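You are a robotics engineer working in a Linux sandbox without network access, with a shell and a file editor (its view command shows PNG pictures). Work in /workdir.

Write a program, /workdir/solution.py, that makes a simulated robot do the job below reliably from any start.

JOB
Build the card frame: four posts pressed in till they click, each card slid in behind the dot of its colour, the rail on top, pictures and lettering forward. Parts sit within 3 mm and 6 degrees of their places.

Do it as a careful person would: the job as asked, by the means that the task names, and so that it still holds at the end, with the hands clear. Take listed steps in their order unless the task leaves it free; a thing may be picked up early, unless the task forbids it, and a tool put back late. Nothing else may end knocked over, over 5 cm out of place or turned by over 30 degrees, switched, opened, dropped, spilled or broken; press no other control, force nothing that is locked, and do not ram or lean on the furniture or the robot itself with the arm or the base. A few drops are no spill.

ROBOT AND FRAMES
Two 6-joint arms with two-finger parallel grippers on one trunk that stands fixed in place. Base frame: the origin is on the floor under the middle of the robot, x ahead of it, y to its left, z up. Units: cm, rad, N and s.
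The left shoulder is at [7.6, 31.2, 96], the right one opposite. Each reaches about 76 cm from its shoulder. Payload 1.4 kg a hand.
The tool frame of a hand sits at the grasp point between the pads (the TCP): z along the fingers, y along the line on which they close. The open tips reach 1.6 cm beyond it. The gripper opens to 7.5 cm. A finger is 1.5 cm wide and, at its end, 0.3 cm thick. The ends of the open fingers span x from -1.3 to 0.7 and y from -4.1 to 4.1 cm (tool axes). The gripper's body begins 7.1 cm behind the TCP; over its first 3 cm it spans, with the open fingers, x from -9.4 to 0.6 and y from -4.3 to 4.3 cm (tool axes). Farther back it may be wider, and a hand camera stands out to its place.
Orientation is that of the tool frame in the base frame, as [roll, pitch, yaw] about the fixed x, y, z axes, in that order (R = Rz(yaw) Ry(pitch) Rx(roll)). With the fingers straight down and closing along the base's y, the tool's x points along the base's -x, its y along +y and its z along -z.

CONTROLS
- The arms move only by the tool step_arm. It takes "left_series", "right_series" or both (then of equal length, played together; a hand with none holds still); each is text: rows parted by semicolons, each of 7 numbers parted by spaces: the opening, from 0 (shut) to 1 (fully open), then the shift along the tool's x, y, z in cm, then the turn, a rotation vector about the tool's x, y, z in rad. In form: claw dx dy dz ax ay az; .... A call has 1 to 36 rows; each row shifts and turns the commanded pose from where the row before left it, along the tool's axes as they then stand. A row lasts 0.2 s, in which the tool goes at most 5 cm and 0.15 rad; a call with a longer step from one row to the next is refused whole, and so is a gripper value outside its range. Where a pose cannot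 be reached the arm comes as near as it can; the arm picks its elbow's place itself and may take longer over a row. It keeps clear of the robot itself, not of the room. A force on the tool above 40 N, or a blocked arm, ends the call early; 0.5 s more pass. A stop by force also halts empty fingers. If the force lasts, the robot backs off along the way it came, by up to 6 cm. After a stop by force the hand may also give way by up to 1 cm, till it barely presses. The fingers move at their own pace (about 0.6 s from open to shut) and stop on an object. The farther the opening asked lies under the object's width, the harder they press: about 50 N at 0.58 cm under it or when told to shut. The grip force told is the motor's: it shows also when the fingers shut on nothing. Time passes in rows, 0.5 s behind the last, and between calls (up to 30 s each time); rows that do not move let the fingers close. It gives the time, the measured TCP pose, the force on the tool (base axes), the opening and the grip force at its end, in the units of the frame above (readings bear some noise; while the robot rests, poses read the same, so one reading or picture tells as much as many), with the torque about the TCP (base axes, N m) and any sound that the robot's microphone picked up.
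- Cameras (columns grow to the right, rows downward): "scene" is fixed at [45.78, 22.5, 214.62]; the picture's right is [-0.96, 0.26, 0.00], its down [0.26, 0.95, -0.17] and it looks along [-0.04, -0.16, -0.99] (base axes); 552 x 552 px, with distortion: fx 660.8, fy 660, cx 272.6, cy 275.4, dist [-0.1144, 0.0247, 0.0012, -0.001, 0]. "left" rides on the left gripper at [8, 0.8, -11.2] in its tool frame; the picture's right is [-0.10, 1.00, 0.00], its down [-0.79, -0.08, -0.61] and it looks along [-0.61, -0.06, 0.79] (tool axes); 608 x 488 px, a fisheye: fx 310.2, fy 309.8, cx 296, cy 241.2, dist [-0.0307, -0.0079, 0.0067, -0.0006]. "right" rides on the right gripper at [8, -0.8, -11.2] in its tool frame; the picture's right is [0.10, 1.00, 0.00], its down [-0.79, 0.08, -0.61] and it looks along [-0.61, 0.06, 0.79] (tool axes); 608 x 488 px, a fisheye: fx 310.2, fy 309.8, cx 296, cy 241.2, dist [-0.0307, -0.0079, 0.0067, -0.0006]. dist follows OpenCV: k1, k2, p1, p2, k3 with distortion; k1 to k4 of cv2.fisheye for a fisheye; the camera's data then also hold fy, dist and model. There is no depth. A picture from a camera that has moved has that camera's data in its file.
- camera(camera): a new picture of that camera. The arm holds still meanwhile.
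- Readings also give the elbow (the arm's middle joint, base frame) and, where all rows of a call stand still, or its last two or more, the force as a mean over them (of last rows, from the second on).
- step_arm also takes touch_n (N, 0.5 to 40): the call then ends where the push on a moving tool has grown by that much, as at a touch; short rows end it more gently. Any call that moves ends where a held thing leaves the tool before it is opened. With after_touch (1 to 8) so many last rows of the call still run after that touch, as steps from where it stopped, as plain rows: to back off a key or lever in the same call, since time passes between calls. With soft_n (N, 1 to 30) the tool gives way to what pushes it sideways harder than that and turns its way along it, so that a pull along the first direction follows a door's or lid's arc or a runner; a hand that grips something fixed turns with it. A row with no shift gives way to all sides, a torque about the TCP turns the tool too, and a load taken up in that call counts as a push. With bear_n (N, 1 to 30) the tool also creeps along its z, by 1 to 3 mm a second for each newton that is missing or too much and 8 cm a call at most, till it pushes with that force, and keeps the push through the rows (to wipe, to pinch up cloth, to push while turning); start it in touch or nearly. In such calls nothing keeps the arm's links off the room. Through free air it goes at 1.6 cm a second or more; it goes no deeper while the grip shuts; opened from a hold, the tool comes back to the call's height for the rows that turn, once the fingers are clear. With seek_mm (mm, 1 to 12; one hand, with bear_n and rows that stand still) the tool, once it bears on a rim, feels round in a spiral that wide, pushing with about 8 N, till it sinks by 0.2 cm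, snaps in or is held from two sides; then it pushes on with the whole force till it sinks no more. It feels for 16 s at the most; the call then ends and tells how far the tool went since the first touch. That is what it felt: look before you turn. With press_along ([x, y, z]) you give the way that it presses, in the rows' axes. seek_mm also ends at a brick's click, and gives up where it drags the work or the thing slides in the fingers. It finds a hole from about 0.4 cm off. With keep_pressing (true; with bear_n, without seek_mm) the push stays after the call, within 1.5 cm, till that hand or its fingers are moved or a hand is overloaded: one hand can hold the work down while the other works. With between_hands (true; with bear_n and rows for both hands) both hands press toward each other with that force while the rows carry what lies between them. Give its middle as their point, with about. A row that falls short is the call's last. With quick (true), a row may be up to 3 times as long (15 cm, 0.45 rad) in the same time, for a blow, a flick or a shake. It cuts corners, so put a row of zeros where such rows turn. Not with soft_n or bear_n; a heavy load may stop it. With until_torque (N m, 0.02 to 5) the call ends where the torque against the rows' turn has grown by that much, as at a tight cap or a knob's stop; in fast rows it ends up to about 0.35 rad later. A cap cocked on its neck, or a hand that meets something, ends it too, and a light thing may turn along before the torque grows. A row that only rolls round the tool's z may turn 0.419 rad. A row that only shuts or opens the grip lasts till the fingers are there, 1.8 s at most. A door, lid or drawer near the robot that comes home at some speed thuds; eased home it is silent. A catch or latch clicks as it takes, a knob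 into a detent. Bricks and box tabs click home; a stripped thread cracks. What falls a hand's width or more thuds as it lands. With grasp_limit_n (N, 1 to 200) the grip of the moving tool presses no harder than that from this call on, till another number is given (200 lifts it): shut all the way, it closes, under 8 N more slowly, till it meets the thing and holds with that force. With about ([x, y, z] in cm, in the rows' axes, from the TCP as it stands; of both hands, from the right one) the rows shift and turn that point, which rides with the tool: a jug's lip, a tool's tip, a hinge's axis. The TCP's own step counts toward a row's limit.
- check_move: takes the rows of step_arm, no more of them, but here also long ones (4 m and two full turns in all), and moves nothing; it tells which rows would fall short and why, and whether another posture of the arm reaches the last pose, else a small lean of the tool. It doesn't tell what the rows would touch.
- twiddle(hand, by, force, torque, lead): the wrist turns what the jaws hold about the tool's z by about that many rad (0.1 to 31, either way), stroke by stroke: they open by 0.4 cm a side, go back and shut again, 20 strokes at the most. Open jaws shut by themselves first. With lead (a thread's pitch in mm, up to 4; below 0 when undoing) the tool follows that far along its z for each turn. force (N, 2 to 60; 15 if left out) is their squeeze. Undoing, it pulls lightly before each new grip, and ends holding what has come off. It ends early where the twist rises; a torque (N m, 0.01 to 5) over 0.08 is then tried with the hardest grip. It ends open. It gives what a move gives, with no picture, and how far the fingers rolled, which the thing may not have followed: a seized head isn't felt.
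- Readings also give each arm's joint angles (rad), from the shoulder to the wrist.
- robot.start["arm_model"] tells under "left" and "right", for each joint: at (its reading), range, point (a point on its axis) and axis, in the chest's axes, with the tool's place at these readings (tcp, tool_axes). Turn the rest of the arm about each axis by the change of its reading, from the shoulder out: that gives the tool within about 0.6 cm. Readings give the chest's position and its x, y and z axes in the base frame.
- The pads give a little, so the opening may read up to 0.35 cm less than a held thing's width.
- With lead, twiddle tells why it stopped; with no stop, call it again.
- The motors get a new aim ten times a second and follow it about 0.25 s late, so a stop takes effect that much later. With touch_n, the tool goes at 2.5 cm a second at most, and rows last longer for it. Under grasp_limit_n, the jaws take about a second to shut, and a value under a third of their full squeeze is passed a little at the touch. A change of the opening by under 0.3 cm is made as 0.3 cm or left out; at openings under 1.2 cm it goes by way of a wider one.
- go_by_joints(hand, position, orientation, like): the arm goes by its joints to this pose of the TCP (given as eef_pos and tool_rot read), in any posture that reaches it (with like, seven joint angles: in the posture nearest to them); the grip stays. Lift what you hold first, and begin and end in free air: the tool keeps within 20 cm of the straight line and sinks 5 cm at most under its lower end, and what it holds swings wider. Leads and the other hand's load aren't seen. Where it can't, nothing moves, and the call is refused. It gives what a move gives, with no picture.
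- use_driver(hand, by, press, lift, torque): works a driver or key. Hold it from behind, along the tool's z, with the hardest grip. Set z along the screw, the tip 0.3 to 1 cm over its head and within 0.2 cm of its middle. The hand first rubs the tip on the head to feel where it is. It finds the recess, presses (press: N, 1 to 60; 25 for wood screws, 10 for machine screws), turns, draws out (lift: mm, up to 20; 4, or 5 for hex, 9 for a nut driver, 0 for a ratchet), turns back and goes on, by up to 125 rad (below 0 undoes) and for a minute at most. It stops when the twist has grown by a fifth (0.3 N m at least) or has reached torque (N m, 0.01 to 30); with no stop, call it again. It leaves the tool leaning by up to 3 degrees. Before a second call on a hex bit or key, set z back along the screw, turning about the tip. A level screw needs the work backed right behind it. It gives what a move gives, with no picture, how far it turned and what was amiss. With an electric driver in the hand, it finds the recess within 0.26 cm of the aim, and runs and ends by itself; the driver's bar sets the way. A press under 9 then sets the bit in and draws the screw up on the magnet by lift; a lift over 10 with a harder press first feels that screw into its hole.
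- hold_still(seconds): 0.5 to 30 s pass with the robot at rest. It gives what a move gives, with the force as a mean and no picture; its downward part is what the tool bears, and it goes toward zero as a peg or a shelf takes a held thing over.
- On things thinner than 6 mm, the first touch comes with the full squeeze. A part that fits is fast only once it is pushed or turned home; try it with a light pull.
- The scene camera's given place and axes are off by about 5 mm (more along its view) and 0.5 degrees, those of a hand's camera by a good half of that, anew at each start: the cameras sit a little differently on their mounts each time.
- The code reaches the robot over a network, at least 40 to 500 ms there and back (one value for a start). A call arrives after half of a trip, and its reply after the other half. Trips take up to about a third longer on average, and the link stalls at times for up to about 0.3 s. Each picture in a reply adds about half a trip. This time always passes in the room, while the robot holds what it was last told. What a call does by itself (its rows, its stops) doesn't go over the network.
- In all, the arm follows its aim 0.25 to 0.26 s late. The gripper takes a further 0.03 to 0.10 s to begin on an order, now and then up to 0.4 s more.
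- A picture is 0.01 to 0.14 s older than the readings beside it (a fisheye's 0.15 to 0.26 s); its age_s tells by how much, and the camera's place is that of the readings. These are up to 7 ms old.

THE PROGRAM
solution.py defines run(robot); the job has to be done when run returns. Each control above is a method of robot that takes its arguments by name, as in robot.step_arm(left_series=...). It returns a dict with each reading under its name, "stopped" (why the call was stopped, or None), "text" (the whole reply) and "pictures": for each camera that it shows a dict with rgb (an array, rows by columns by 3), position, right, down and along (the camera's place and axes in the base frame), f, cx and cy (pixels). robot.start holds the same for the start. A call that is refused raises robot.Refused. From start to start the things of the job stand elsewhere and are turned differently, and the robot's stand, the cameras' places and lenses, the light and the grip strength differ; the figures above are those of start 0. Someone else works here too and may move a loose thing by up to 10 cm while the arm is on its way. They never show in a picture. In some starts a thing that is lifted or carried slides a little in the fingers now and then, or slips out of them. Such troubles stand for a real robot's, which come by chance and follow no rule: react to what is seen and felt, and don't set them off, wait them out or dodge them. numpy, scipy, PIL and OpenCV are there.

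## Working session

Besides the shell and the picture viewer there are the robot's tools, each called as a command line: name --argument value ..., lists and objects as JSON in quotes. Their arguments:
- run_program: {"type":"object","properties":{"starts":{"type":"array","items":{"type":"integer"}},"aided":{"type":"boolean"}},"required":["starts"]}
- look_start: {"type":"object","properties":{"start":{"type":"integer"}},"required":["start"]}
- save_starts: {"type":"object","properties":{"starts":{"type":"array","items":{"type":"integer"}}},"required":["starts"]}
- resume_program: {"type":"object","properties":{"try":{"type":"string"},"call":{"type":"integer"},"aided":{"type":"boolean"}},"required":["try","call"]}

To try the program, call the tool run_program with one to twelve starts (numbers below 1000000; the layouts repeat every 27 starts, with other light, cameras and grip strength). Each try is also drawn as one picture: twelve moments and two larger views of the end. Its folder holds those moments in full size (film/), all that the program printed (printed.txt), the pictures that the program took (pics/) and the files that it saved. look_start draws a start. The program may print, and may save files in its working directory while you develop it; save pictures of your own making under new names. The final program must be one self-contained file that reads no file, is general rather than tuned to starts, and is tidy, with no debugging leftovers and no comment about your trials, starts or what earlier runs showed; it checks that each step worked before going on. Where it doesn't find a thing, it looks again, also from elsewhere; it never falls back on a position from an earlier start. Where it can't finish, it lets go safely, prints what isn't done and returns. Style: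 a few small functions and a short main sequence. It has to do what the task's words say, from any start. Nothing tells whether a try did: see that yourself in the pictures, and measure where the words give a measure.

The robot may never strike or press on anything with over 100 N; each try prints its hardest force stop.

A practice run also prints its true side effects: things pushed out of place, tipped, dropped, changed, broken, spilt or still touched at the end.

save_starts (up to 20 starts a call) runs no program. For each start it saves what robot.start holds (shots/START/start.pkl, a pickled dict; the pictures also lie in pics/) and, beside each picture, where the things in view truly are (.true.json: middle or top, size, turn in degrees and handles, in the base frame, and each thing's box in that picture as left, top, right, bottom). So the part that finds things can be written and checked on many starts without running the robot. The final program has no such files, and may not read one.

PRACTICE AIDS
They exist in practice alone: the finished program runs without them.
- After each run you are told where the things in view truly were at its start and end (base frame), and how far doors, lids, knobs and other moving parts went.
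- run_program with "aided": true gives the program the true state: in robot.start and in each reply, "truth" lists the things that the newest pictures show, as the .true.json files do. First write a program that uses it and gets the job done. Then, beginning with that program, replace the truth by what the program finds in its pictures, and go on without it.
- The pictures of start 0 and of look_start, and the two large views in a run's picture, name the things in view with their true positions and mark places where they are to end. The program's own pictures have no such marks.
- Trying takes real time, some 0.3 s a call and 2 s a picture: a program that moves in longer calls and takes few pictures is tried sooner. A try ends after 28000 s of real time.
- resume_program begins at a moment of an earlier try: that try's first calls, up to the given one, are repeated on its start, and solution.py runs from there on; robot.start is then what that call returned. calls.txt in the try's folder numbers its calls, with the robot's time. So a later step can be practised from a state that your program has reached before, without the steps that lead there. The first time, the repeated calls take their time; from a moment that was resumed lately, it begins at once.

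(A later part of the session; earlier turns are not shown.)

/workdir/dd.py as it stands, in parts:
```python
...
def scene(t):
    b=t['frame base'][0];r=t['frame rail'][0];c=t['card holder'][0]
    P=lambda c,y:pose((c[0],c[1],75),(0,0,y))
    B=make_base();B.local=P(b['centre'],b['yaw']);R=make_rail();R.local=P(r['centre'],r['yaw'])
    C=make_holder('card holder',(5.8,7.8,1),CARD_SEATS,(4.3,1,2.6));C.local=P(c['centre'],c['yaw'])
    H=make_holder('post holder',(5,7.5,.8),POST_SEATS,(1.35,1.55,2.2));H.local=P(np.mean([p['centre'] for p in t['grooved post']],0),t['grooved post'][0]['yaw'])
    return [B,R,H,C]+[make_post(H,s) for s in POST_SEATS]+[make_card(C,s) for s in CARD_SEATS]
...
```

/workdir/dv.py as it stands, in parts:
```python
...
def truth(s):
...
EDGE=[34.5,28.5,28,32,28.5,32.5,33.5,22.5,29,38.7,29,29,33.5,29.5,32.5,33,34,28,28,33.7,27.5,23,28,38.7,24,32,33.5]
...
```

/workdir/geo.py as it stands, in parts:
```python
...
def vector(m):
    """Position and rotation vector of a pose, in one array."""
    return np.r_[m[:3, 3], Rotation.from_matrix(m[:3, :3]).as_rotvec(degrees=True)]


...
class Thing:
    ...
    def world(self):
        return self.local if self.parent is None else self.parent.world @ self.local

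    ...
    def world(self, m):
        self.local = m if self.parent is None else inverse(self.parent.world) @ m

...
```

```bash
cd /workdir && cat arm.py ex.py dd.py dv.py solution.py
```

```text
from kin import *
from see import *


class Arm:
    """One arm. Its `hand` is where the tool truly is: the readings, corrected by what the camera has shown."""

    def __init__(self, robot, side):
        self.robot, self.side = robot, side
        self.shoulder = np.add(robot.start["chest position"], (6, 30 if side == "left" else -30, 0))
        self.hand = make_hand()
        self.fingers = [make_finger(self.hand, side) for side in (-1, 1)]
        self.sightings, self.weights = [], []
        self.note(robot.start)
        picture = robot.start["pictures"][side]
        self.camera = Thing("camera", self.hand, inverse(self.hand.world) @ camera_pose(picture), (0.3,) * 6)
        fit([View(picture, self.camera)], [self.hand] + self.fingers, [self.camera], (12, 4, 3))
        self.order, self.opening, self.sag = self.q.copy(), self.width, np.zeros(6)

    def note(self, reply):
        self.reply = reply
        extra=[l for l in reply['text'].split('\n') if not l.startswith(('time_s','left_','right_','chest','left joints','right joints'))]
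        if extra: print('TEXT',extra[:3],file=open('log.txt','a'))
        m = pose(reply[self.side + "_eef_pos"])
        m[:3, :3] = Rotation.from_euler("xyz", reply[self.side + "_tool_rot"]).as_matrix()
        self.q, self.width = joints(self.shoulder, m)[0], reply[self.side + "_grip_width"]
        self.hand.world = twisted(m, self.error(self.q))
        for finger, side in zip(self.fingers, (-1, 1)):
            finger.local = pose((0, side * self.width / 2, 0))

    def likeness(self, a, b):
        """Covariance of the readings' errors in two sightings (number, joint angles, Jacobian)."""
        near = np.exp(-((a[1] - b[1]) ** 2).sum() / 5000)
        recent = np.exp(-abs(a[0] - b[0]) / 2 - ((a[1] - b[1]) ** 2).sum() / 500)
        lasting = np.diag([0.5, 0.5, 0.1, 0.1, 0.1, 0.2])
        return a[2] @ b[2].T * (2 + 0.3 * near + 0.04 * recent) + lasting * (1 + 0.1 * near + 0.02 * recent)

    def error(self, q):
        """How far the tool truly lies from where it is read, regressed on the sightings."""
        here = (len(self.sightings) - 1, q, forward(self.shoulder, q)[1])
        return sum((self.likeness(here, s) @ w for s, w in zip(self.sightings, self.weights)), np.zeros(6))

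    def learn(self):
        m, jacobian = forward(self.shoulder, self.q)
        number = self.sightings[-1][0] + 1 if self.sightings else 0
        self.sightings.append((len(self.sightings), self.q, jacobian, twist(m, self.hand.world)))
        k = np.block([[self.likeness(a, b) for b in self.sightings] for a in self.sightings])
        errors = np.concatenate([s[3] for s in self.sightings])
        self.weights = np.linalg.solve(k + 1e-5 * np.eye(len(k)), errors).reshape(-1, 6)

    def aim(self, goal):
        """The joint readings at which the tool will truly be at the goal."""
        q = joints(self.shoulder, goal)[0]
        for _ in range(3):
            q = joints(self.shoulder, twisted(goal, -self.error(q)))[0]
        return q

    def drive(self, orders, speed=4.0, **options):
        """Run through these joint orders, at most `speed` cm a row."""
        rows, at = [], forward(self.shoulder, self.order)[0]
        for order in orders:
            jacobians = [forward(self.shoulder, q)[1] for q in np.linspace(self.order, order, 4)]
            steps = np.linalg.norm((np.array(jacobians) @ (order - self.order)).reshape(-1, 2, 3), axis=2)
            size = (steps / (speed, min(7, 3 * speed))).max()
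            for q in np.linspace(self.order, order, int(size) + 2)[1:]:
                m = forward(self.shoulder, q)[0]
                step, at = vector(inverse(at) @ m), m
                rows.append(" ".join(f"{v:.5f}" for v in [self.opening / 7.5, *step[:3], *np.radians(step[3:])]))
            self.order = order
        for i in range(0, len(rows), 36):
            self.note(self.robot.step_arm(**{self.side + "_series": ";".join(rows[i:i + 36])}, **options))
            if self.reply["stopped"] or "out of reach" in self.reply["text"]:
                print("STOP", self.reply["stopped"], file=open("log.txt","a"))
                self.order = self.q.copy()
                return False
        return True

    def move(self, goal, straight=True, speed=4.0):
        way, start = twist(self.hand.world, goal), self.hand.world
        count = int(np.linalg.norm(way[:3]) / 2 + np.linalg.norm(way[3:]) / 10) + 1 if straight else 1
        qs = [self.q] + [self.aim(twisted(start, way * s)) for s in np.linspace(0, 1, count + 1)[1:]]
        lag, orders = self.order - self.q - self.sag, []
        for a, b in zip(qs, qs[1:]):
            lag = np.clip(lag + 4 * (b - a), -FRICTION, FRICTION)
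            orders.append(b + self.sag + lag)
        self.drive(orders, speed)
        self.sag += 0.3 * np.clip(qs[-1] - self.q, -0.5, 0.5)

    def nudge(self, goal, point):
        """One fine step toward the goal; what counts is where `point` (in the tool's frame) gets."""
        step = self.aim(goal) - self.q
        step[3:] *= abs(step[3:]) > 0.6
        m, jacobian = forward(self.shoulder, self.q)
        jacobian = jacobian[:3] + np.radians(np.cross(jacobian[3:].T, m[:3, :3] @ point)).T
        miss = moved(goal, point) - moved(self.hand.world, point) - jacobian[:, 3:] @ step[3:]
        step[:3] = np.linalg.solve(jacobian[:, :3].T @ jacobian[:, :3] + 1e-3 * np.eye(3), jacobian[:, :3].T @ miss)
        step *= abs(step) > 0.025
        way, lag = np.sign(step), self.order - self.q - self.sag
        self.drive([self.order + step + way * np.maximum(0.8 * FRICTION - way * lag, 0.1 * FRICTION)], 1.0)

    def approach(self, goal, depth=0.0):
        """Back off a little and come down to the goal again, so that every joint trails its order as before."""
        q = self.aim(goal)
        down = self.aim(raised(goal, -1)) - q
        way = np.where(abs(down) > 0.1, np.sign(down), 1) * FRICTION
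        order = q + self.sag + way
        self.drive([order - 4 * way] * 2 + list(np.linspace(order - 4 * way, order, 5)[1:]) + list(order + np.outer(np.arange(0.3, depth + 0.01, 0.3), down)))
        if not depth:
            self.sag += 0.4 * np.clip(q - self.q, -0.5, 0.5)

    def settle(self, goal, point=(0, 0, 0), within=0.05, tries=8):
        for n in range(tries):
            miss = moved(goal, point) - moved(self.hand.world, point)
            if np.linalg.norm(miss * (1, 1, 0.5)) < within and np.linalg.norm(twist(self.hand.world, goal)[3:]) < 1.2:
                break
            self.nudge(goal, point)
        return n, (moved(goal, point) - moved(self.hand.world, point)).round(2)

    def grip(self, width, **options):
        self.opening = width
        self.drive([self.order] * 2, **options)

    def press(self, q, force, point):
        """Order the joints beyond q so that `point` pushes with this force (base frame, N)."""
        m, jacobian = forward(self.shoulder, q)
        wrench = np.r_[force, np.radians(np.cross(m[:3, :3] @ point, force))]
        self.drive([q + self.sag + np.degrees(jacobian.T @ wrench) / STIFFNESS], 1.0)


"""experiment helpers"""
import sys,pickle
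from arm import *
from dd import scene,draw,dv
def log(*a): print(*a,file=open('log.txt','a'),flush=True)
N=[0]
def look(A,things,free=(),reaches=(16,8),tag='',learn=True,held=None):
    p=A.robot.camera(camera=A.side)['pictures'][A.side]
    v=View(p,A.camera);before=A.hand.world;T=things+[A.hand]+A.fingers
    if held: fit([v],T,[held],(12,5),starts=8,only=held)
    fit([v],T,[A.hand],reaches,starts=4);fit([v],T,[A.hand]+list(free)+([held] if held else []),(4,3))
    o=Outline(v,T,3)
    if learn: A.learn()
    N[0]+=1;dv.save('%02d_%s.png'%(N[0],tag),draw(o))
    pickle.dump((p,[(t.name,t.world) for t in things],A.hand.world,A.q,A.width,A.camera.local),open('%02d.pkl'%N[0],'wb'))
    log('look',N[0],tag,'%.2f %d'%o.agreement(*things),'jump',twist(before,A.hand.world).round(2))
"""vision development helpers"""
from see import *
import dv,pickle
np.set_printoptions(precision=2,suppress=True,linewidth=200)
def scene(t):
    b=t['frame base'][0];r=t['frame rail'][0];c=t['card holder'][0]
    P=lambda c,y:pose((c[0],c[1],75),(0,0,y))
    B=make_base();B.local=P(b['centre'],b['yaw']);R=make_rail();R.local=P(r['centre'],r['yaw'])
    C=make_holder('card holder',(5.8,7.8,1),CARD_SEATS,(4.3,1,2.6));C.local=P(c['centre'],c['yaw'])
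    H=make_holder('post holder',(5,7.5,.8),POST_SEATS,(1.35,1.55,2.2));H.local=P(np.mean([p['centre'] for p in t['grooved post']],0),t['grooved post'][0]['yaw'])
    return [B,R,H,C]+[make_post(H,s) for s in POST_SEATS]+[make_card(C,s) for s in CARD_SEATS]
def setup(p):
    h=p['cam'];r=p['r']
    if h=='scene':
        cam=Thing('cam',None,camera_pose(p),(.5,.5,.8,.5,.5,.5));return View(p,cam),[],cam
    M=dv.T(r[h+'_eef_pos'],Rotation.from_euler('xyz',r[h+'_tool_rot']).as_matrix())
    H=make_hand();H.local=M;F=[make_finger(H,s) for s in(-1,1)]
    for f,s in zip(F,(-1,1)): f.local=pose((0,s*r[h+'_grip_width']/2,0))
    cam=Thing('cam',H,inverse(M)@camera_pose(p),(.3,.3,.3,.3,.3,.3))
    return View(p,cam),[H]+F,H
def best(o):
    k=(o.weight*np.exp(-o.offset**2/8)).argmax(1);n=np.arange(len(k));return o.offset[n,k],o.weight[n,k]
def draw(o,k=2):
    view=o.view;im=cv2.resize(np.ascontiguousarray(np.asarray(view.data['rgb'])[:,:,:3]),None,fx=k,fy=k,interpolation=cv2.INTER_CUBIC)
    uv=(view.pixels(o.point)+.5)*k-.5
    for p,d,w in zip(uv,*best(o)):
        cv2.circle(im,(int(p[0]*16),int(p[1]*16)),14,(0,0,255) if w<.12 else (0,255,0) if abs(d)<.8 else (255,0,0),-1,shift=4)
    return im
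"""development helpers"""
import numpy as np, cv2, json, pickle
from scipy.spatial.transform import Rotation as Rot
np.set_printoptions(precision=3,suppress=True,linewidth=200)
def load(path):
    d=json.load(open(path.replace('.png','.json')))
    d['rgb']=cv2.imread(path)[:,:,::-1].copy()
    return d
def T(p=(0,0,0),R=None,yaw=None):
    M=np.eye(4);M[:3,3]=p
    if R is not None: M[:3,:3]=R
    if yaw is not None: M[:3,:3]=Rot.from_euler('z',yaw,degrees=True).as_matrix()
    return M
def campose(pic):
    R=np.array([pic['right'],pic['down'],pic['along']],float).T
    U,_,V=np.linalg.svd(R)
    return T(pic['position'],U@V)
def ap(M,X): return np.asarray(X,float)@M[:3,:3].T+M[:3,3]
def proj(pic,X):
    x,y,z=X[...,0],X[...,1],X[...,2];k=pic['dist']
    if pic['model']=='fisheye':
        r=np.hypot(x,y)+1e-12;t=np.arctan2(r,z);t2=t*t
        s=t*(1+t2*(k[0]+t2*(k[1]+t2*(k[2]+t2*k[3]))))/r
        a,b=x*s,y*s
    else:
        x,y=x/z,y/z;r2=x*x+y*y;s=1+r2*(k[0]+r2*(k[1]+r2*k[4]))
        a=x*s+2*k[2]*x*y+k[3]*(r2+2*x*x);b=y*s+k[2]*(r2+2*y*y)+2*k[3]*x*y
    return np.stack([pic['f']*a+pic['cx'],pic['fy']*b+pic['cy']],-1)
def rays(pic,uv):
    uv=np.asarray(uv,float);k=pic['dist']
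    a=(uv[...,0]-pic['cx'])/pic['f'];b=(uv[...,1]-pic['cy'])/pic['fy'];d=np.hypot(a,b)+1e-12;t=d.copy()
    for i in range(10):
        t2=t*t;t=d/(1+t2*(k[0]+t2*(k[1]+t2*(k[2]+t2*k[3]))))
    return np.stack([a/d*np.sin(t),b/d*np.sin(t),np.cos(t)],-1)
def rectify(pic,M,x0,x1,y0,y1,res,axes=(0,1),level=0):
    """M: object->camera; view of the plane"""
    xs=np.arange(x0,x1,res);ys=np.arange(y1,y0,-res)
    X=np.full((len(ys),len(xs),3),float(level));X[...,axes[0]]=xs[None];X[...,axes[1]]=ys[:,None]
    uv=proj(pic,ap(M,X)).astype(np.float32)
    return cv2.remap(pic['rgb'],uv[...,0],uv[...,1],cv2.INTER_CUBIC)
def save(n,im): cv2.imwrite(n,np.ascontiguousarray(im[:,:,::-1]))
def dT(v): return T(v[:3],Rot.from_rotvec(v[3:]).as_matrix())
def show(M): return '%s %s'%(M[:3,3],np.degrees(Rot.from_matrix(M[:3,:3]).as_rotvec()))

DOWN=np.diag([-1.,1,-1])
def Rz(a): return Rot.from_euler('z',a,degrees=True).as_matrix()
def Ry(a): return Rot.from_euler('y',a,degrees=True).as_matrix()
def Rx(a): return Rot.from_euler('x',a,degrees=True).as_matrix()
def ik(h,M):
    """returns az, shoulder, elbow, pitch, roll, spin (deg), dist"""
    R=M[:3,:3];V=M[:3,3]-4.4*R[:,0]-16.63*R[:,2]-[6,30 if h=='left' else -30,96]
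    az=np.degrees(np.arctan2(V[1],V[0]))
    th,ph,ps=Rot.from_matrix(Rz(-az)@R@DOWN).as_euler('YXZ',degrees=True)
    r=np.hypot(V[0],V[1])-2+7.4*np.sin(np.radians(th));z=V[2]+7.4*np.cos(np.radians(th))
    d=np.hypot(r,z);a,b=26.4,np.hypot(24.5,6)
    c=np.clip((a*a+d*d-b*b)/(2*a*d),-1,1);q2=np.degrees(np.arctan2(r,z)-np.arccos(c))
    c=np.clip((d*d-a*a-b*b)/(2*a*b),-1,1);q3=np.degrees(np.arccos(c)+np.arctan2(6,24.5))-90
    return np.array([az,q2,q3,th-q2-q3,ph,ps,d])
def margin(h,M):
    az,q2,q3,q4,q5,q6,d=ik(h,M)
    return min(118-abs(q6),88-abs(q5),q4+178,-2-q4,85-q3,(51.6-d)*3,q2+88,118-q2)
def truth(s):
    Tt={};seen=set()
    for c in ['scene','left','right']:
        d=json.load(open(f'/workdir/shots/{s}/pics/000_{c}.true.json'))
        for t in d['things']:
            k=(t['name'],tuple(t['centre']))
            if k in seen: continue
            seen.add(k);Tt.setdefault(t['name'],[]).append(t)
    return Tt
def vmargin(h,M):
    R=M[...,:3,:3];V=M[...,:3,3]-4.4*R[...,0]-16.63*R[...,2]-[6,30 if h=='left' else -30,96]
    az=np.arctan2(V[...,1],V[...,0]);c,s=np.cos(az),np.sin(az)
    u=-R[...,2];x=-R[...,0];y=R[...,1]
    ur,ul=c*u[...,0]+s*u[...,1],-s*u[...,0]+c*u[...,1]
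    th=np.arctan2(ur,u[...,2]);ph=np.arcsin(np.clip(-ul,-1,1))
    ps=np.arctan2(-s*x[...,0]+c*x[...,1],-s*y[...,0]+c*y[...,1])
    r=np.hypot(V[...,0],V[...,1])-2+7.4*np.sin(th);z=V[...,2]+7.4*np.cos(th)
    d=np.hypot(r,z);a,b=26.4,np.hypot(24.5,6)
    q2=np.arctan2(r,z)-np.arccos(np.clip((a*a+d*d-b*b)/(2*a*d),-1,1))
    q3=np.arccos(np.clip((d*d-a*a-b*b)/(2*a*b),-1,1))+np.arctan2(6,24.5)-np.pi/2
    D=np.degrees;q4=D(th-q2-q3)
    return np.min([118-abs(D(ps)),88-abs(D(ph)),q4+178,-2-q4,85-D(q3),(51.6-d)*3,D(q2)+88,118-D(q2)],0)
EDGE=[34.5,28.5,28,32,28.5,32.5,33.5,22.5,29,38.7,29,29,33.5,29.5,32.5,33,34,28,28,33.7,27.5,23,28,38.7,24,32,33.5]
def fk(h,q,jac=False):
    """q in deg: az, shoulder, elbow, pitch, roll, spin"""
    M=T((6,30 if h=='left' else -30,96));P=[];A=[]
    for off,ax,a in zip([(0,0,0),(2,0,0),(0,0,26.4),(24.5,0,6),(0,0,-7.4),(0,0,0)],[2,1,1,1,0,2],q):
        e=np.eye(3)[ax];M=M@T(off,Rot.from_rotvec(e*np.radians(a)).as_matrix());P.append(M[:3,3]);A.append(M[:3,:3]@e)
    M=M@T((-4.4,0,-16.63),DOWN)
    if jac: return M,np.array([[*np.cross(a,M[:3,3]-p),*a] for p,a in zip(P,A)]).T
    return M
import sys; sys.path.insert(0,'/workdir')
from ex import *
def run(robot):
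    A=Arm(robot,'left');O=Arm(robot,'right');things=scene(dv.truth(2));B,R,H,C=things[:4];P=things[4:8]
    O.move(tool((33,-28,99),30,10),False);look(O,things,reaches=(36,16,6),tag='s')
    A.move(tool((36,22,99),-10,10),False);look(A,things,reaches=(36,16,6),tag='s');look(A,things,things[:4],tag='s')
    for p,sx,tilt in ((P[0],-12.6,15),(P[1],-4.2,20)):
        G=tool((-0,-.5,9.0),90,tilt)
        A.opening=4
        A.move(raised(p.world@G,8),False);A.move(raised(p.world@G,3.5));look(A,things,[H],tag='near')
        A.move(p.world@G,speed=1.5);look(A,things,[H],tag='at');A.settle(p.world@G,within=.15,tries=3)
        A.grip(0);look(A,things,[H,p],tag='shut')
        p.attach(A.hand,(.05,.1,.1,2,.3,.3))
        A.move(raised(A.hand.world,2.5),speed=1);A.move(raised(A.hand.world,12.5))
        if sx<-10:
            A.move(pose((40,2,91),(0,0,-90))@inverse(p.local),False)
            O.move(tool((38,-12,90),80,50),False);O.move(tool((39.5,-2,89.5),80,50));look(O,things,tag='tenon',learn=False)
            A.move(pose((40,2,91),(0,0,-180))@inverse(p.local));look(O,things,tag='tenon',learn=False)
            O.move(tool((38,-12,92),80,50));O.move(tool((33,-28,99),30,10),False)
        goal=lambda z:B.world@pose((sx,0,2.2+z))@inverse(p.local)
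        A.move(goal(15),False);A.move(goal(3));look(A,things,[B],tag='over',held=p);log('in hand',vector(inverse(p.local)))
        A.move(goal(1.6),speed=1)
        for k in range(2):
            A.approach(goal(1.6));look(A,things,[B],tag='hover',held=p);log('rel',vector(inverse(B.world)@p.world))
        for k in range(6):
            A.approach(goal(1.6),.9);log('peck',vector(inverse(B.world)@p.world),A.reply['left_ft_force']);look(A,things,[B],tag='in',held=p);rel=vector(inverse(B.world)@p.world);log('rel',rel)
            if rel[2]<3.05: break
        tip=moved(p.local,(0,0,-1.1))
        for F in (0,2,5,10,15,20,25):
            A.press(A.aim(goal(0)),(0,0,-F),tip);log(F,'rel',vector(inverse(B.world)@p.world)[:3],A.reply['left_ft_force'])
        A.press(A.aim(goal(0)),(0,0,0),tip)
        look(A,things,[B],tag='pressed',held=p);log('rel',vector(inverse(B.world)@p.world))
        p.attach(B,SEATED)
        if sx==-4.2:
            for d in (1.5,3,3):
                m=A.hand.world;A.move(pose((d,0,0))@m,speed=.7);log(A.reply['left_ft_force'],A.order-A.q);B.world=pose((*twist(m,A.hand.world)[:2],0))@B.world;B.slack=(1,1,0,0,0,4);look(A,things,[B],tag='drag');log(vector(B.world))
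        A.grip(3.5);A.move(raised(A.hand.world,7),speed=2);look(A,things,[p,B],tag='off');log('rel',vector(p.local))
```

View /workdir/start0/pics/000_scene.png

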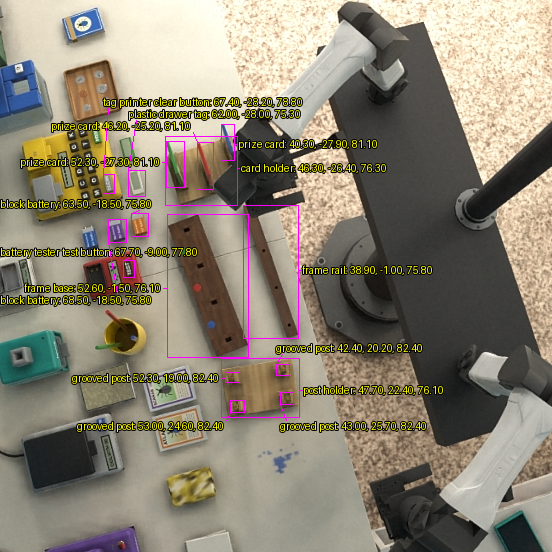

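```bash
cd /workdir && ls runs runs/012* runs/011* v; cat shots/2/pics/000_scene.true.json | head -c 3000; cat up.py mont.py
```

```text
runs:
002_start1
004_start1
005_start1
006_start1
007_start1
007_start3
008_start2
009_start2
010_start2
011_start2
011_start5
012_start2

runs/011_start2:
calls.txt
film
film.png
log.txt
pics
printed.txt
solution.py

runs/011_start5:
calls.txt
film
film.png
log.txt
pics
printed.txt
solution.py

runs/012_start2:
01.pkl
01_s.png
02.pkl
02_s.png
03.pkl
03_s.png
04.pkl
04_near.png
05.pkl
05_at.png
06.pkl
06_shut.png
07.pkl
07_tenon.png
08.pkl
08_tenon.png
09.pkl
09_over.png
10.pkl
10_hover.png
11.pkl
11_hover.png
12.pkl
12_in.png
13.pkl
13_in.png
14.pkl
14_in.png
15.pkl
15_in.png
16.pkl
16_in.png
17.pkl
17_in.png
18.pkl
18_pressed.png
19.pkl
19_off.png
20.pkl
20_near.png
21.pkl
21_at.png
22.pkl
22_shut.png
23.pkl
23_over.png
24.pkl
24_hover.png
25.pkl
25_hover.png
26.pkl
26_in.png
27.pkl
27_in.png
28.pkl
28_in.png
29.pkl
29_in.png
30.pkl
30_in.png
31.pkl
31_in.png
32.pkl
32_pressed.png
33.pkl
33_drag.png
34.pkl
34_drag.png
35.pkl
35_drag.png
36.pkl
36_off.png
calls.txt
film
film.png
log.txt
pics
printed.txt
solution.py

v:
a.png
b.png
f0.png
f12.png
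f24.png
m0.png
m6.png
r0.png
r15.png
{"time_s": 0.0, "things": [{"name": "frame base", "centre": [46.5, 6.4, 76.1], "size": [30.0, 7.0, 2.2], "yaw": -87.0, "tilt": 0, "foot_top_z": [75.0, 77.2], "box": [182, 348, 324, 397]}, {"name": "prize card", "centre": [46.2, -21.9, 81.1], "size": [7.4, 0.7, 10.2], "yaw": -103.0, "tilt": 0, "foot_top_z": [76.0, 86.2], "box": [89, 367, 138, 383]}, {"name": "prize card", "centre": [41.0, -18.2, 81.1], "size": [7.4, 0.7, 10.2], "yaw": -103.0, "tilt": 0, "foot_top_z": [76.0, 86.2], "box": [109, 340, 155, 357]}, {"name": "prize card", "centre": [34.6, -19.2, 81.1], "size": [7.4, 0.7, 10.2], "yaw": -103.0, "tilt": 0, "foot_top_z": [76.0, 86.2], "box": [107, 309, 152, 329]}, {"name": "frame rail", "centre": [34.1, 6.9, 75.8], "size": [30.0, 2.4, 1.7], "yaw": -82.0, "tilt": 0, "foot_top_z": [75.0, 76.7], "box": [185, 299, 318, 336]}, {"name": "grooved post", "centre": [38.0, 35.7, 82.4], "size": [1.7, 2.0, 12.7], "yaw": -103.0, "tilt": 0, "foot_top_z": [76.1, 88.8], "box": [378, 306, 399, 330]}, {"name": "grooved post", "centre": [47.7, 33.4, 82.4], "size": [1.7, 2.0, 12.7], "yaw": -103.0, "tilt": 0, "foot_top_z": [76.1, 88.8], "box": [374, 355, 395, 375]}, {"name": "grooved post", "centre": [36.7, 30.2, 82.4], "size": [1.7, 2.0, 12.7], "yaw": -103.0, "tilt": 0, "foot_top_z": [76.1, 88.8], "box": [353, 303, 371, 325]}, {"name": "grooved post", "centre": [46.4, 28.0, 82.4], "size": [1.7, 2.0, 12.7], "yaw": -103.0, "tilt": 0, "foot_top_z": [76.1, 88.8], "box": [348, 351, 367, 370]}, {"name": "card holder", "centre": [40.7, -19.4, 76.3], "size": [11.6, 15.6, 2.6], "yaw": -103.0, "tilt": 0, "foot_top_z": [75.0, 77.6], "box": [100, 320, 170, 393]}, {"name": "post holder", "centre": [42.2, 31.8, 76.1], "size": [10.0, 15.0, 2.2], "yaw": -103.0, "tilt":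 0, "foot_top_z": [75.0, 77.2], "box": [340, 310, 390, 384]}, {"name": "block battery", "centre": [58.5, -8.5, 75.8], "size": [4.8, 2.6, 1.7], "yaw": -90.0, "tilt": 0, "foot_top_z": [75.0, 76.7], "box": [173, 427, 197, 442]}, {"name": "plastic drawer tag", "centre": [57.0, -18.0, 75.3], "size": [5.6, 2.6, 0.6], "yaw": -90.0, "tilt": 0, "foot_top_z": [75.0, 75.6], "box": [127, 422, 154, 437]}, {"name": "battery tester test button", "centre": [62.7, 1.0, 77.8], "handles": [[62.7, 1.0, 78.2]], "moves": "slides", "axis": [0.0, 0.0, -1.0], "now": -0.0, "shut_open": [0.0, 0.3], "box": [221, 448, 239, 457]}, {"name": "block battery", "centre": [63.5, -8.5, 75.8], "size": [4.8, 2.6, 1.7], "yaw": -90.0, "tilt": 0, "foot_top_z": [75.0, 76.7], "box": [173, 452, 197, 466]}, {"name": "tag printer clear button", "centre": [62.4, -18.2, 78.8], "handles": [[62.4, -18.2, 79.2]], "moves": "slides", "axis": [0.0, 0.0, -1.0], "now": -0.0, "shut_open": [0.0, 0.3], "box": [124, 451, 144, 461]}]}import cv2,sys,numpy as np
# up.py out scale x0 y0 x1 y1 files...
out=sys.argv[1];k=float(sys.argv[2]);x0,y0,x1,y1=map(int,sys.argv[3:7])
ims=[cv2.resize(cv2.imread(f)[y0:y1,x0:x1],None,fx=k,fy=k,interpolation=cv2.INTER_CUBIC) for f in sys.argv[7:]]
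n=len(ims);c=1 if n==1 else 2 if n<=4 else 3
while len(ims)%c: ims.append(ims[0]*0)
cv2.imwrite(out,np.vstack([np.hstack(ims[i:i+c]) for i in range(0,len(ims),c)]))
import cv2,numpy as np,json,sys
def crop(s):
    im=cv2.imread(f'shots/{s}/pics/000_scene.png')
    d=json.load(open(f'shots/{s}/pics/000_scene.true.json'))
    b=np.array([t['box'] for t in d['things'] if t['name'] in ['frame base','frame rail','post holder','card holder','grooved post','prize card']])
    x0,y0,x1,y1=b[:,0].min(),b[:,1].min(),b[:,2].max(),b[:,3].max()
    cx,cy=(x0+x1)/2,(y0+y1)/2
    h=max(x1-x0,y1-y0)/2+15
    k=600/(2*h)
    M=np.array([[k,0,300-k*cx],[0,k,300-k*cy]])
    o=cv2.warpAffine(im,M,(600,600),flags=cv2.INTER_CUBIC)
    cv2.putText(o,str(s),(5,25),0,1,(0,255,255),2)
    return o
for j in range(0,27,6):
    ims=[crop(s) if s<27 else np.zeros((600,600,3),np.uint8) for s in range(j,j+6)]
    cv2.imwrite(f'v/m{j}.png',np.vstack([np.hstack(ims[:3]),np.hstack(ims[3:])]))
```

```bash
cd /workdir && python3 up.py v/a.png 0.5 0 0 1216 976 runs/012_start2/01_s.png runs/012_start2/02_s.png runs/012_start2/05_at.png runs/012_start2/11_hover.png runs/012_start2/19_off.png runs/012_start2/07_tenon.png; cat runs/012_start2/log.txt | cut -c1-150 | head -80
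```

```text
look 1 s 0.90 1094 jump [-0.05  0.04  0.24 -0.26  0.15  0.1 ]
look 2 s 0.88 1248 jump [0.09 0.48 0.06 1.91 2.35 2.58]
look 3 s 0.89 1248 jump [-0.03  0.04  0.02 -0.03 -0.02  0.02]
look 4 near 0.88 966 jump [ 0.08 -0.42 -0.08 -0.5   0.2   0.11]
look 5 at 0.90 907 jump [ 0.03 -0.08 -0.03 -0.09 -0.05  0.1 ]
look 6 shut 0.89 752 jump [-0.02  0.05 -0.06  0.09  0.08 -0.08]
look 7 tenon 0.88 824 jump [-0.   -0.46 -0.35 -0.42  0.29 -0.17]
TEXT ['left hand out of reach, approached as far as the arm can: row 9 (row 9: the arm would meet the other arm; short by 0.0 cm and 0.07 rad)']
STOP None
look 8 tenon 0.88 829 jump [-0.02  0.01 -0.01  0.01 -0.08 -0.02]
look 9 over 0.94 619 jump [-0.17 -0.   -0.01  0.11  0.14  0.1 ]
in hand [   0.01   -0.49    9.09 -119.58  118.54   16.44]
look 10 hover 0.94 622 jump [-0.03 -0.23 -0.01 -0.    0.14 -0.33]
rel [-12.11   0.14   4.08   0.31  -0.86  -0.59]
look 11 hover 0.93 606 jump [ 0.02  0.02 -0.01  0.1  -0.08  0.01]
rel [-12.56   0.19   3.74   0.07  -0.14  -0.11]
peck [-12.52  -0.01   3.13  -0.21  -0.25   0.08] [-1.0, -0.5, 1.9]
look 12 in 0.93 601 jump [ 0.02  0.    0.01 -0.07  0.09  0.09]
rel [-12.5    0.02   3.13  -0.24  -0.34   0.13]
peck [-12.49  -0.02   3.14   0.05  -0.29   0.02] [0.4, -0.5, 1.2]
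look 13 in 0.93 601 jump [-0.01  0.01  0.01 -0.07 -0.03 -0.06]
rel [-12.5   -0.01   3.15   0.18  -0.32  -0.  ]
peck [-12.56  -0.04   3.05  -0.1   -0.15   0.05] [-0.2, -0.6, 0.1]
look 14 in 0.93 598 jump [-0.02 -0.01  0.    0.08 -0.17  0.03]
rel [-12.56  -0.04   3.05   0.08  -0.09   0.12]
peck [-12.48   0.08   3.2   -0.08  -0.13   0.29] [-2.0, -0.6, 1.1]
look 15 in 0.93 600 jump [ 0.02  0.02  0.01 -0.08  0.1  -0.01]
rel [-12.49   0.05   3.23  -0.33  -0.21   0.29]
peck [-12.43   0.06   3.25  -0.17  -0.29  -0.13] [-0.4, -1.2, 1.2]
look 16 in 0.94 602 jump [ 0.   -0.   -0.01  0.11  0.    0.09]
rel [-12.45   0.07   3.22  -0.28  -0.15  -0.03]
peck [-12.54  -0.01   3.12  -0.1   -0.04   0.11] [0.1, 0.1, 1.7]
look 17 in 0.93 598 jump [-0.   -0.01  0.02 -0.08 -0.15 -0.06]
rel [-12.51   0.01   3.13   0.07  -0.09   0.05]
0 rel [-12.38  -0.01   3.13] [-4.0, 1.2, 1.3]
2 rel [-12.54  -0.18   2.57] [-2.3, -0.4, -0.6]
5 rel [-12.54  -0.23   2.27] [-1.4, 0.6, 2.1]
10 rel [-12.54  -0.27   2.17] [0.7, 0.5, 7.6]
15 rel [-12.57  -0.44   2.05] [-1.8, 0.4, 11.5]
20 rel [-12.55  -0.57   1.95] [1.4, -1.0, 15.7]
TEXT ['heard: snap']
25 rel [-12.6   -0.62   1.72] [1.4, -0.3, 19.9]
look 18 pressed 0.93 589 jump [-0.    0.03 -0.08  0.16  0.11  0.09]
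rel [-12.62  -0.08   2.26  -0.15   0.05   0.11]
look 19 off 0.94 693 jump [-0.03 -0.02 -0.11 -0.02  0.1   0.02]
rel [-12.63  -0.08   2.26  -0.22   0.07   0.15]
look 20 near 0.88 1120 jump [-0.06  0.23 -0.07 -0.08 -0.07  0.38]
look 21 at 0.88 1043 jump [ 0.02  0.07  0.06  0.03 -0.05 -0.13]
look 22 shut 0.88 947 jump [ 0.02 -0.01 -0.08  0.04 -0.    0.09]
look 23 over 0.92 663 jump [-0.07 -0.01 -0.07  0.14 -0.04 -0.04]
in hand [   0.01   -0.43    8.86 -116.06  115.35   20.93]
look 24 hover 0.91 640 jump [ 0.04  0.    0.05 -0.09  0.04 -0.01]
rel [-4.06  0.08  4.15  0.25 -0.27 -0.24]
look 25 hover 0.92 640 jump [-0.   -0.01 -0.    0.05  0.04  0.06]
rel [-4.07 -0.02  4.04  0.21  0.07 -0.01]
peck [-4.09 -0.13  3.17  0.08 -0.05 -0.17] [-0.5, 0.4, 3.0]
look 26 in 0.92 642 jump [ 0.01  0.03  0.04 -0.   -0.03 -0.  ]
rel [-4.11 -0.12  3.21  0.08 -0.1  -0.26]
peck [-4.11 -0.07  3.22  0.08 -0.1  -0.14] [-3.1, 0.6, 4.5]
look 27 in 0.92 642 jump [-0.02 -0.01  0.02 -0.   -0.06  0.01]
rel [-4.09 -0.1   3.24  0.08 -0.1  -0.17]
peck [-4.    0.01  3.34  0.2  -0.26 -0.12] [0.1, -0.9, 5.1]
look 28 in 0.92 636 jump [ 0.   -0.01 -0.02  0.02  0.04 -0.09]
rel [-3.98 -0.02  3.32 -0.03 -0.3  -0.27]
peck [-4.1  -0.14  3.22 -0.14 -0.08 -0.19] [-1.9, 1.3, 3.0]
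look 29 in 0.92 642 jump [ 0.02  0.01 -0.   -0.04  0.02  0.06]
rel [-4.1  -0.1   3.23 -0.02 -0.14 -0.15]
peck [-4.08  0.01  3.28  0.11 -0.02  0.06] [-0.8, 0.1, 2.7]
look 30 in 0.92 635 jump [-0.    0.    0.02 -0.08  0.04 -0.  ]
rel [-4.07 -0.01  3.3  -0.01 -0.1  -0.05]
peck [-4.06 -0.03  3.3  -0.02 -0.16 -0.18] [0.8, -1.0, 7.3]
look 31 in 0.93 636 jump [ 0.    0.01 -0.    0.18 -0.05  0.1 ]
rel [-4.1  -0.06  3.32  0.03 -0.04 -0.02]
0 rel [-3.97 -0.07  3.36] [1.0, -1.7, 6.6]
2 rel [-4.03 -0.1   3.27] [0.6, 0.0, 9.0]
5 rel [-4.08 -0.12  3.23] [1.1, -0.9, 10.2]
10 rel [-4.08 -0.21  3.09] [-0.5, 0.4, 15.3]
15 rel [-4.04 -0.35  2.95] [-0.4, 0.4, 17.7]
20 rel [-4.22 -0.7   2.7 ] [-1.2, 0.7, 20.7]
25 rel [-4.35 -0.97  2.22] [-1.8, -0.6, 24.4]
```

View /workdir/v/a.png

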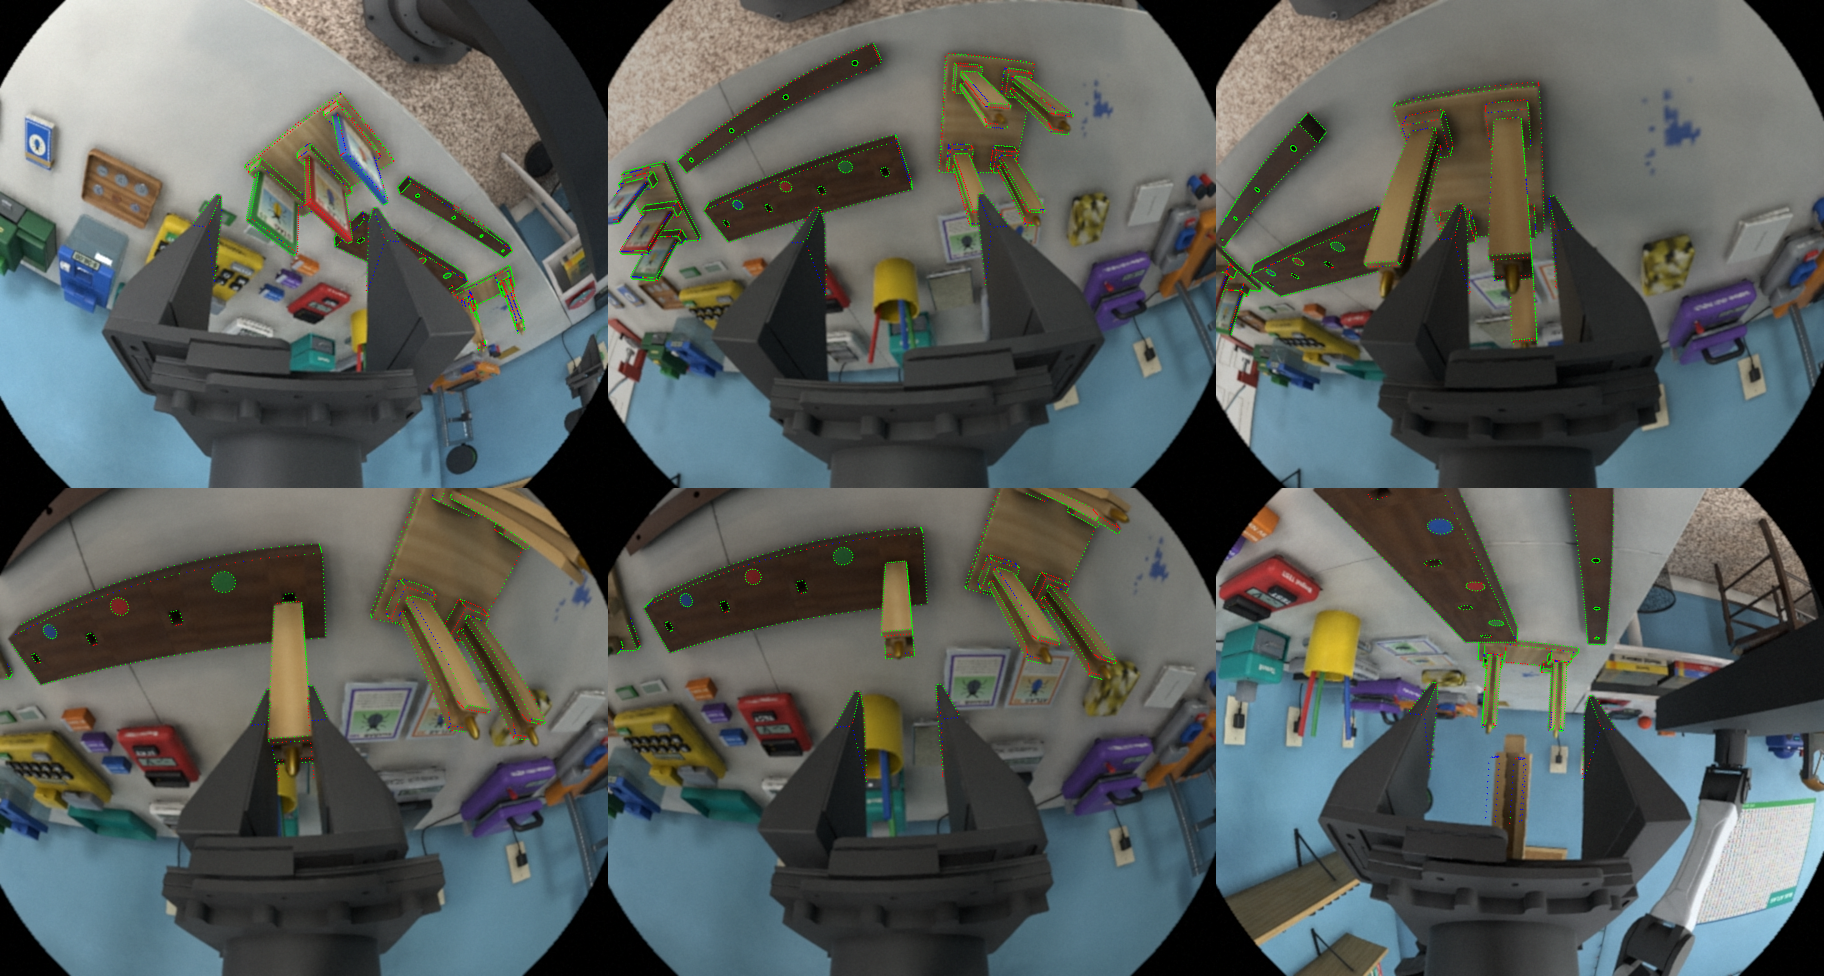

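```bash
cd /workdir && cat > t18.py <<'E'
from dd import *
from kin import *
for s in range(27):
    T=scene(dv.truth(s));f=lambda t:'(%4.0f %4.0f %5.0f)'%(*t.world[:2,3],(vector(t.world)[5]+90+180)%360-180)
    print('%2d'%s,'B',f(T[0]),'R',f(T[1]),'H',f(T[2]),'C',f(T[3]),dv.EDGE[s])
E
python3 t18.py; cat t5.py
```

```text
 0 B (  53   -2  -174) R (  39   -1     3) H (  48   22    -7) C (  46  -26     3) 34.5
 1 B (  44    6    -5) R (  34    3    -8) H (  43   34   -25) C (  46  -21    -3) 28.5
 2 B (  46    6     3) R (  34    7     8) H (  42   32   -13) C (  41  -19   -13) 28
 3 B (  50    7    -5) R (  39    8     5) H (  45   35     7) C (  51  -16    -3) 32
 4 B (  46   -3    -1) R (  33   -2    -7) H (  40   23    -9) C (  44  -31   -13) 28.5
 5 B (  52   -4    -8) R (  37   -4    -2) H (  48   23    12) C (  45  -28     7) 32.5
 6 B (  52   -2    -3) R (  38   -6     1) H (  46   21   -10) C (  48  -31    -7) 33.5
 7 B (  42  -14     9) R (  30  -11    -7) H (  41   11     1) C (  37  -39    10) 22.5
 8 B (  46    1    -2) R (  34    4    -6) H (  42   29    21) C (  45  -23   -11) 29
 9 B (  56   -2     5) R (  46   -3   -12) H (  49   22    -5) C (  54  -27     5) 38.7
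10 B (  48    9    -2) R (  40   10    -4) H (  42   35    13) C (  41  -20     8) 29
11 B (  49  -15    -3) R (  41  -12    -3) H (  44   13    26) C (  42  -39    -6) 29
12 B (  51    0  -174) R (  39   -1     8) H (  45   30   -11) C (  47  -25     4) 33.5
13 B (  48   -8    -1) R (  33   -9    -6) H (  40   16    -8) C (  44  -37    -7) 29.5
14 B (  52    1   -13) R (  41   -0     3) H (  48   29   -19) C (  47  -26     3) 32.5
15 B (  53   -4    10) R (  40   -2     8) H (  46   25   -22) C (  47  -30    25) 33
16 B (  52    2  -166) R (  39   -1     7) H (  49   29    18) C (  50  -26     4) 34
17 B (  49  -10     0) R (  38   -3    12) H (  38   20     1) C (  42  -34     2) 28
18 B (  45    1    -6) R (  35   -0     2) H (  45   27     9) C (  45  -26    -4) 28
19 B (  51   -4    -1) R (  43    0    -6) H (  50   25    -2) C (  49  -30     1) 33.7
20 B (  47   -9   163) R (  34   -7    -3) H (  40   16    13) C (  42  -34    16) 27.5
21 B (  41  -14    -4) R (  30  -13    -5) H (  36   14     2) C (  40  -38   -13) 23
22 B (  49   -3    -2) R (  36    0    -5) H (  38   23    -1) C (  44  -32     7) 28
23 B (  59    2   -12) R (  47    5    -7) H (  50   27     4) C (  52  -25    -3) 38.7
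24 B (  43  -14   -12) R (  30   -9     9) H (  39   13     6) C (  40  -39    -3) 24
25 B (  52   -1  -166) R (  40   -2    -9) H (  47   22   -10) C (  46  -32    11) 32
26 B (  53  -10    15) R (  38  -11    -3) H (  48   19   -28) C (  49  -36     9) 33.5
from dv import *
A=np.array(sorted(range(-80,81,5),key=abs))
def best(h,poses,yaws):
    G=np.array([T((0,0,0),Rz(y)@DOWN@Ry(a)) for a in A for y in yaws])
    m=vmargin(h,np.array(poses)[:,None]@G[None]).min(0)
    i=np.nonzero(m>4.5)[0]
    return (abs(A[i[0]//len(yaws)]),yaws[i[0]%len(yaws)],A[i[0]//len(yaws)]) if len(i) else (99,0,99)
def rect(c,yaw,sz,pad=0): return ((c[0],c[1]),(sz[0]+2*pad,sz[1]+2*pad),yaw)
for mode in ('budget','free'):
  print(mode)
  for s in range(27):
    t=truth(s);b=t['frame base'][0];yaw=b['yaw']; yaw=yaw if yaw<0 else yaw-180
    pc=np.mean([p['centre'] for p in t['grooved post']],0)
    obs=[rect(pc,t['grooved post'][0]['yaw'],(10,15))]+[rect(t[n][0]['centre'],t[n][0]['yaw'],t[n][0]['size']) for n in (('card holder','frame rail') if mode=='budget' else ('card holder',))]
    res=[]
    r=4 if mode=='budget' else 20;st=1 if mode=='budget' else 2
    for dx in range(-r,1,st):
      for dy in range(-r,r+1,st):
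        if np.hypot(dx,dy)>r+.2: continue
        for da in range(-25,26,5) if mode=='budget' else range(-60,26,10):
            c=np.array(b['centre'][:2])+[dx,dy];R=rect(c,yaw+da,(30,7),.5)
            P=cv2.boxPoints(R)
            if (dx,dy,da)!=(0,0,0) and (P[:,0].min()<EDGE[s] or P[:,0].max()>EDGE[s]+28 or any(cv2.rotatedRectangleIntersection(R,o)[0] for o in obs)): continue
            B=T([*c,75],yaw=yaw+da)
            cs=[best('right',[B@T((x+1.5,0,z)) for z in (11,22.5)],(0,180)) for x in (-8.4,0,8.4)]
            res.append((max(c[0] for c in cs),abs(dx)+abs(dy)+abs(da)/5,dx,dy,da,cs))
    r=min(res);B=T([b['centre'][0]+r[2],b['centre'][1]+r[3],75],yaw=yaw+r[4])
    print(s,b['centre'][:2],b['yaw'],r[2:5],' '.join('%d/%d'%c[1:] for c in r[5]),'| posts',' '.join('%d/%d'%best('left',[B@T((x,0,z)) for z in (10,13)],(0,90,180,270))[1:] for x in (-12.6,-4.2,4.2,12.6)))
```

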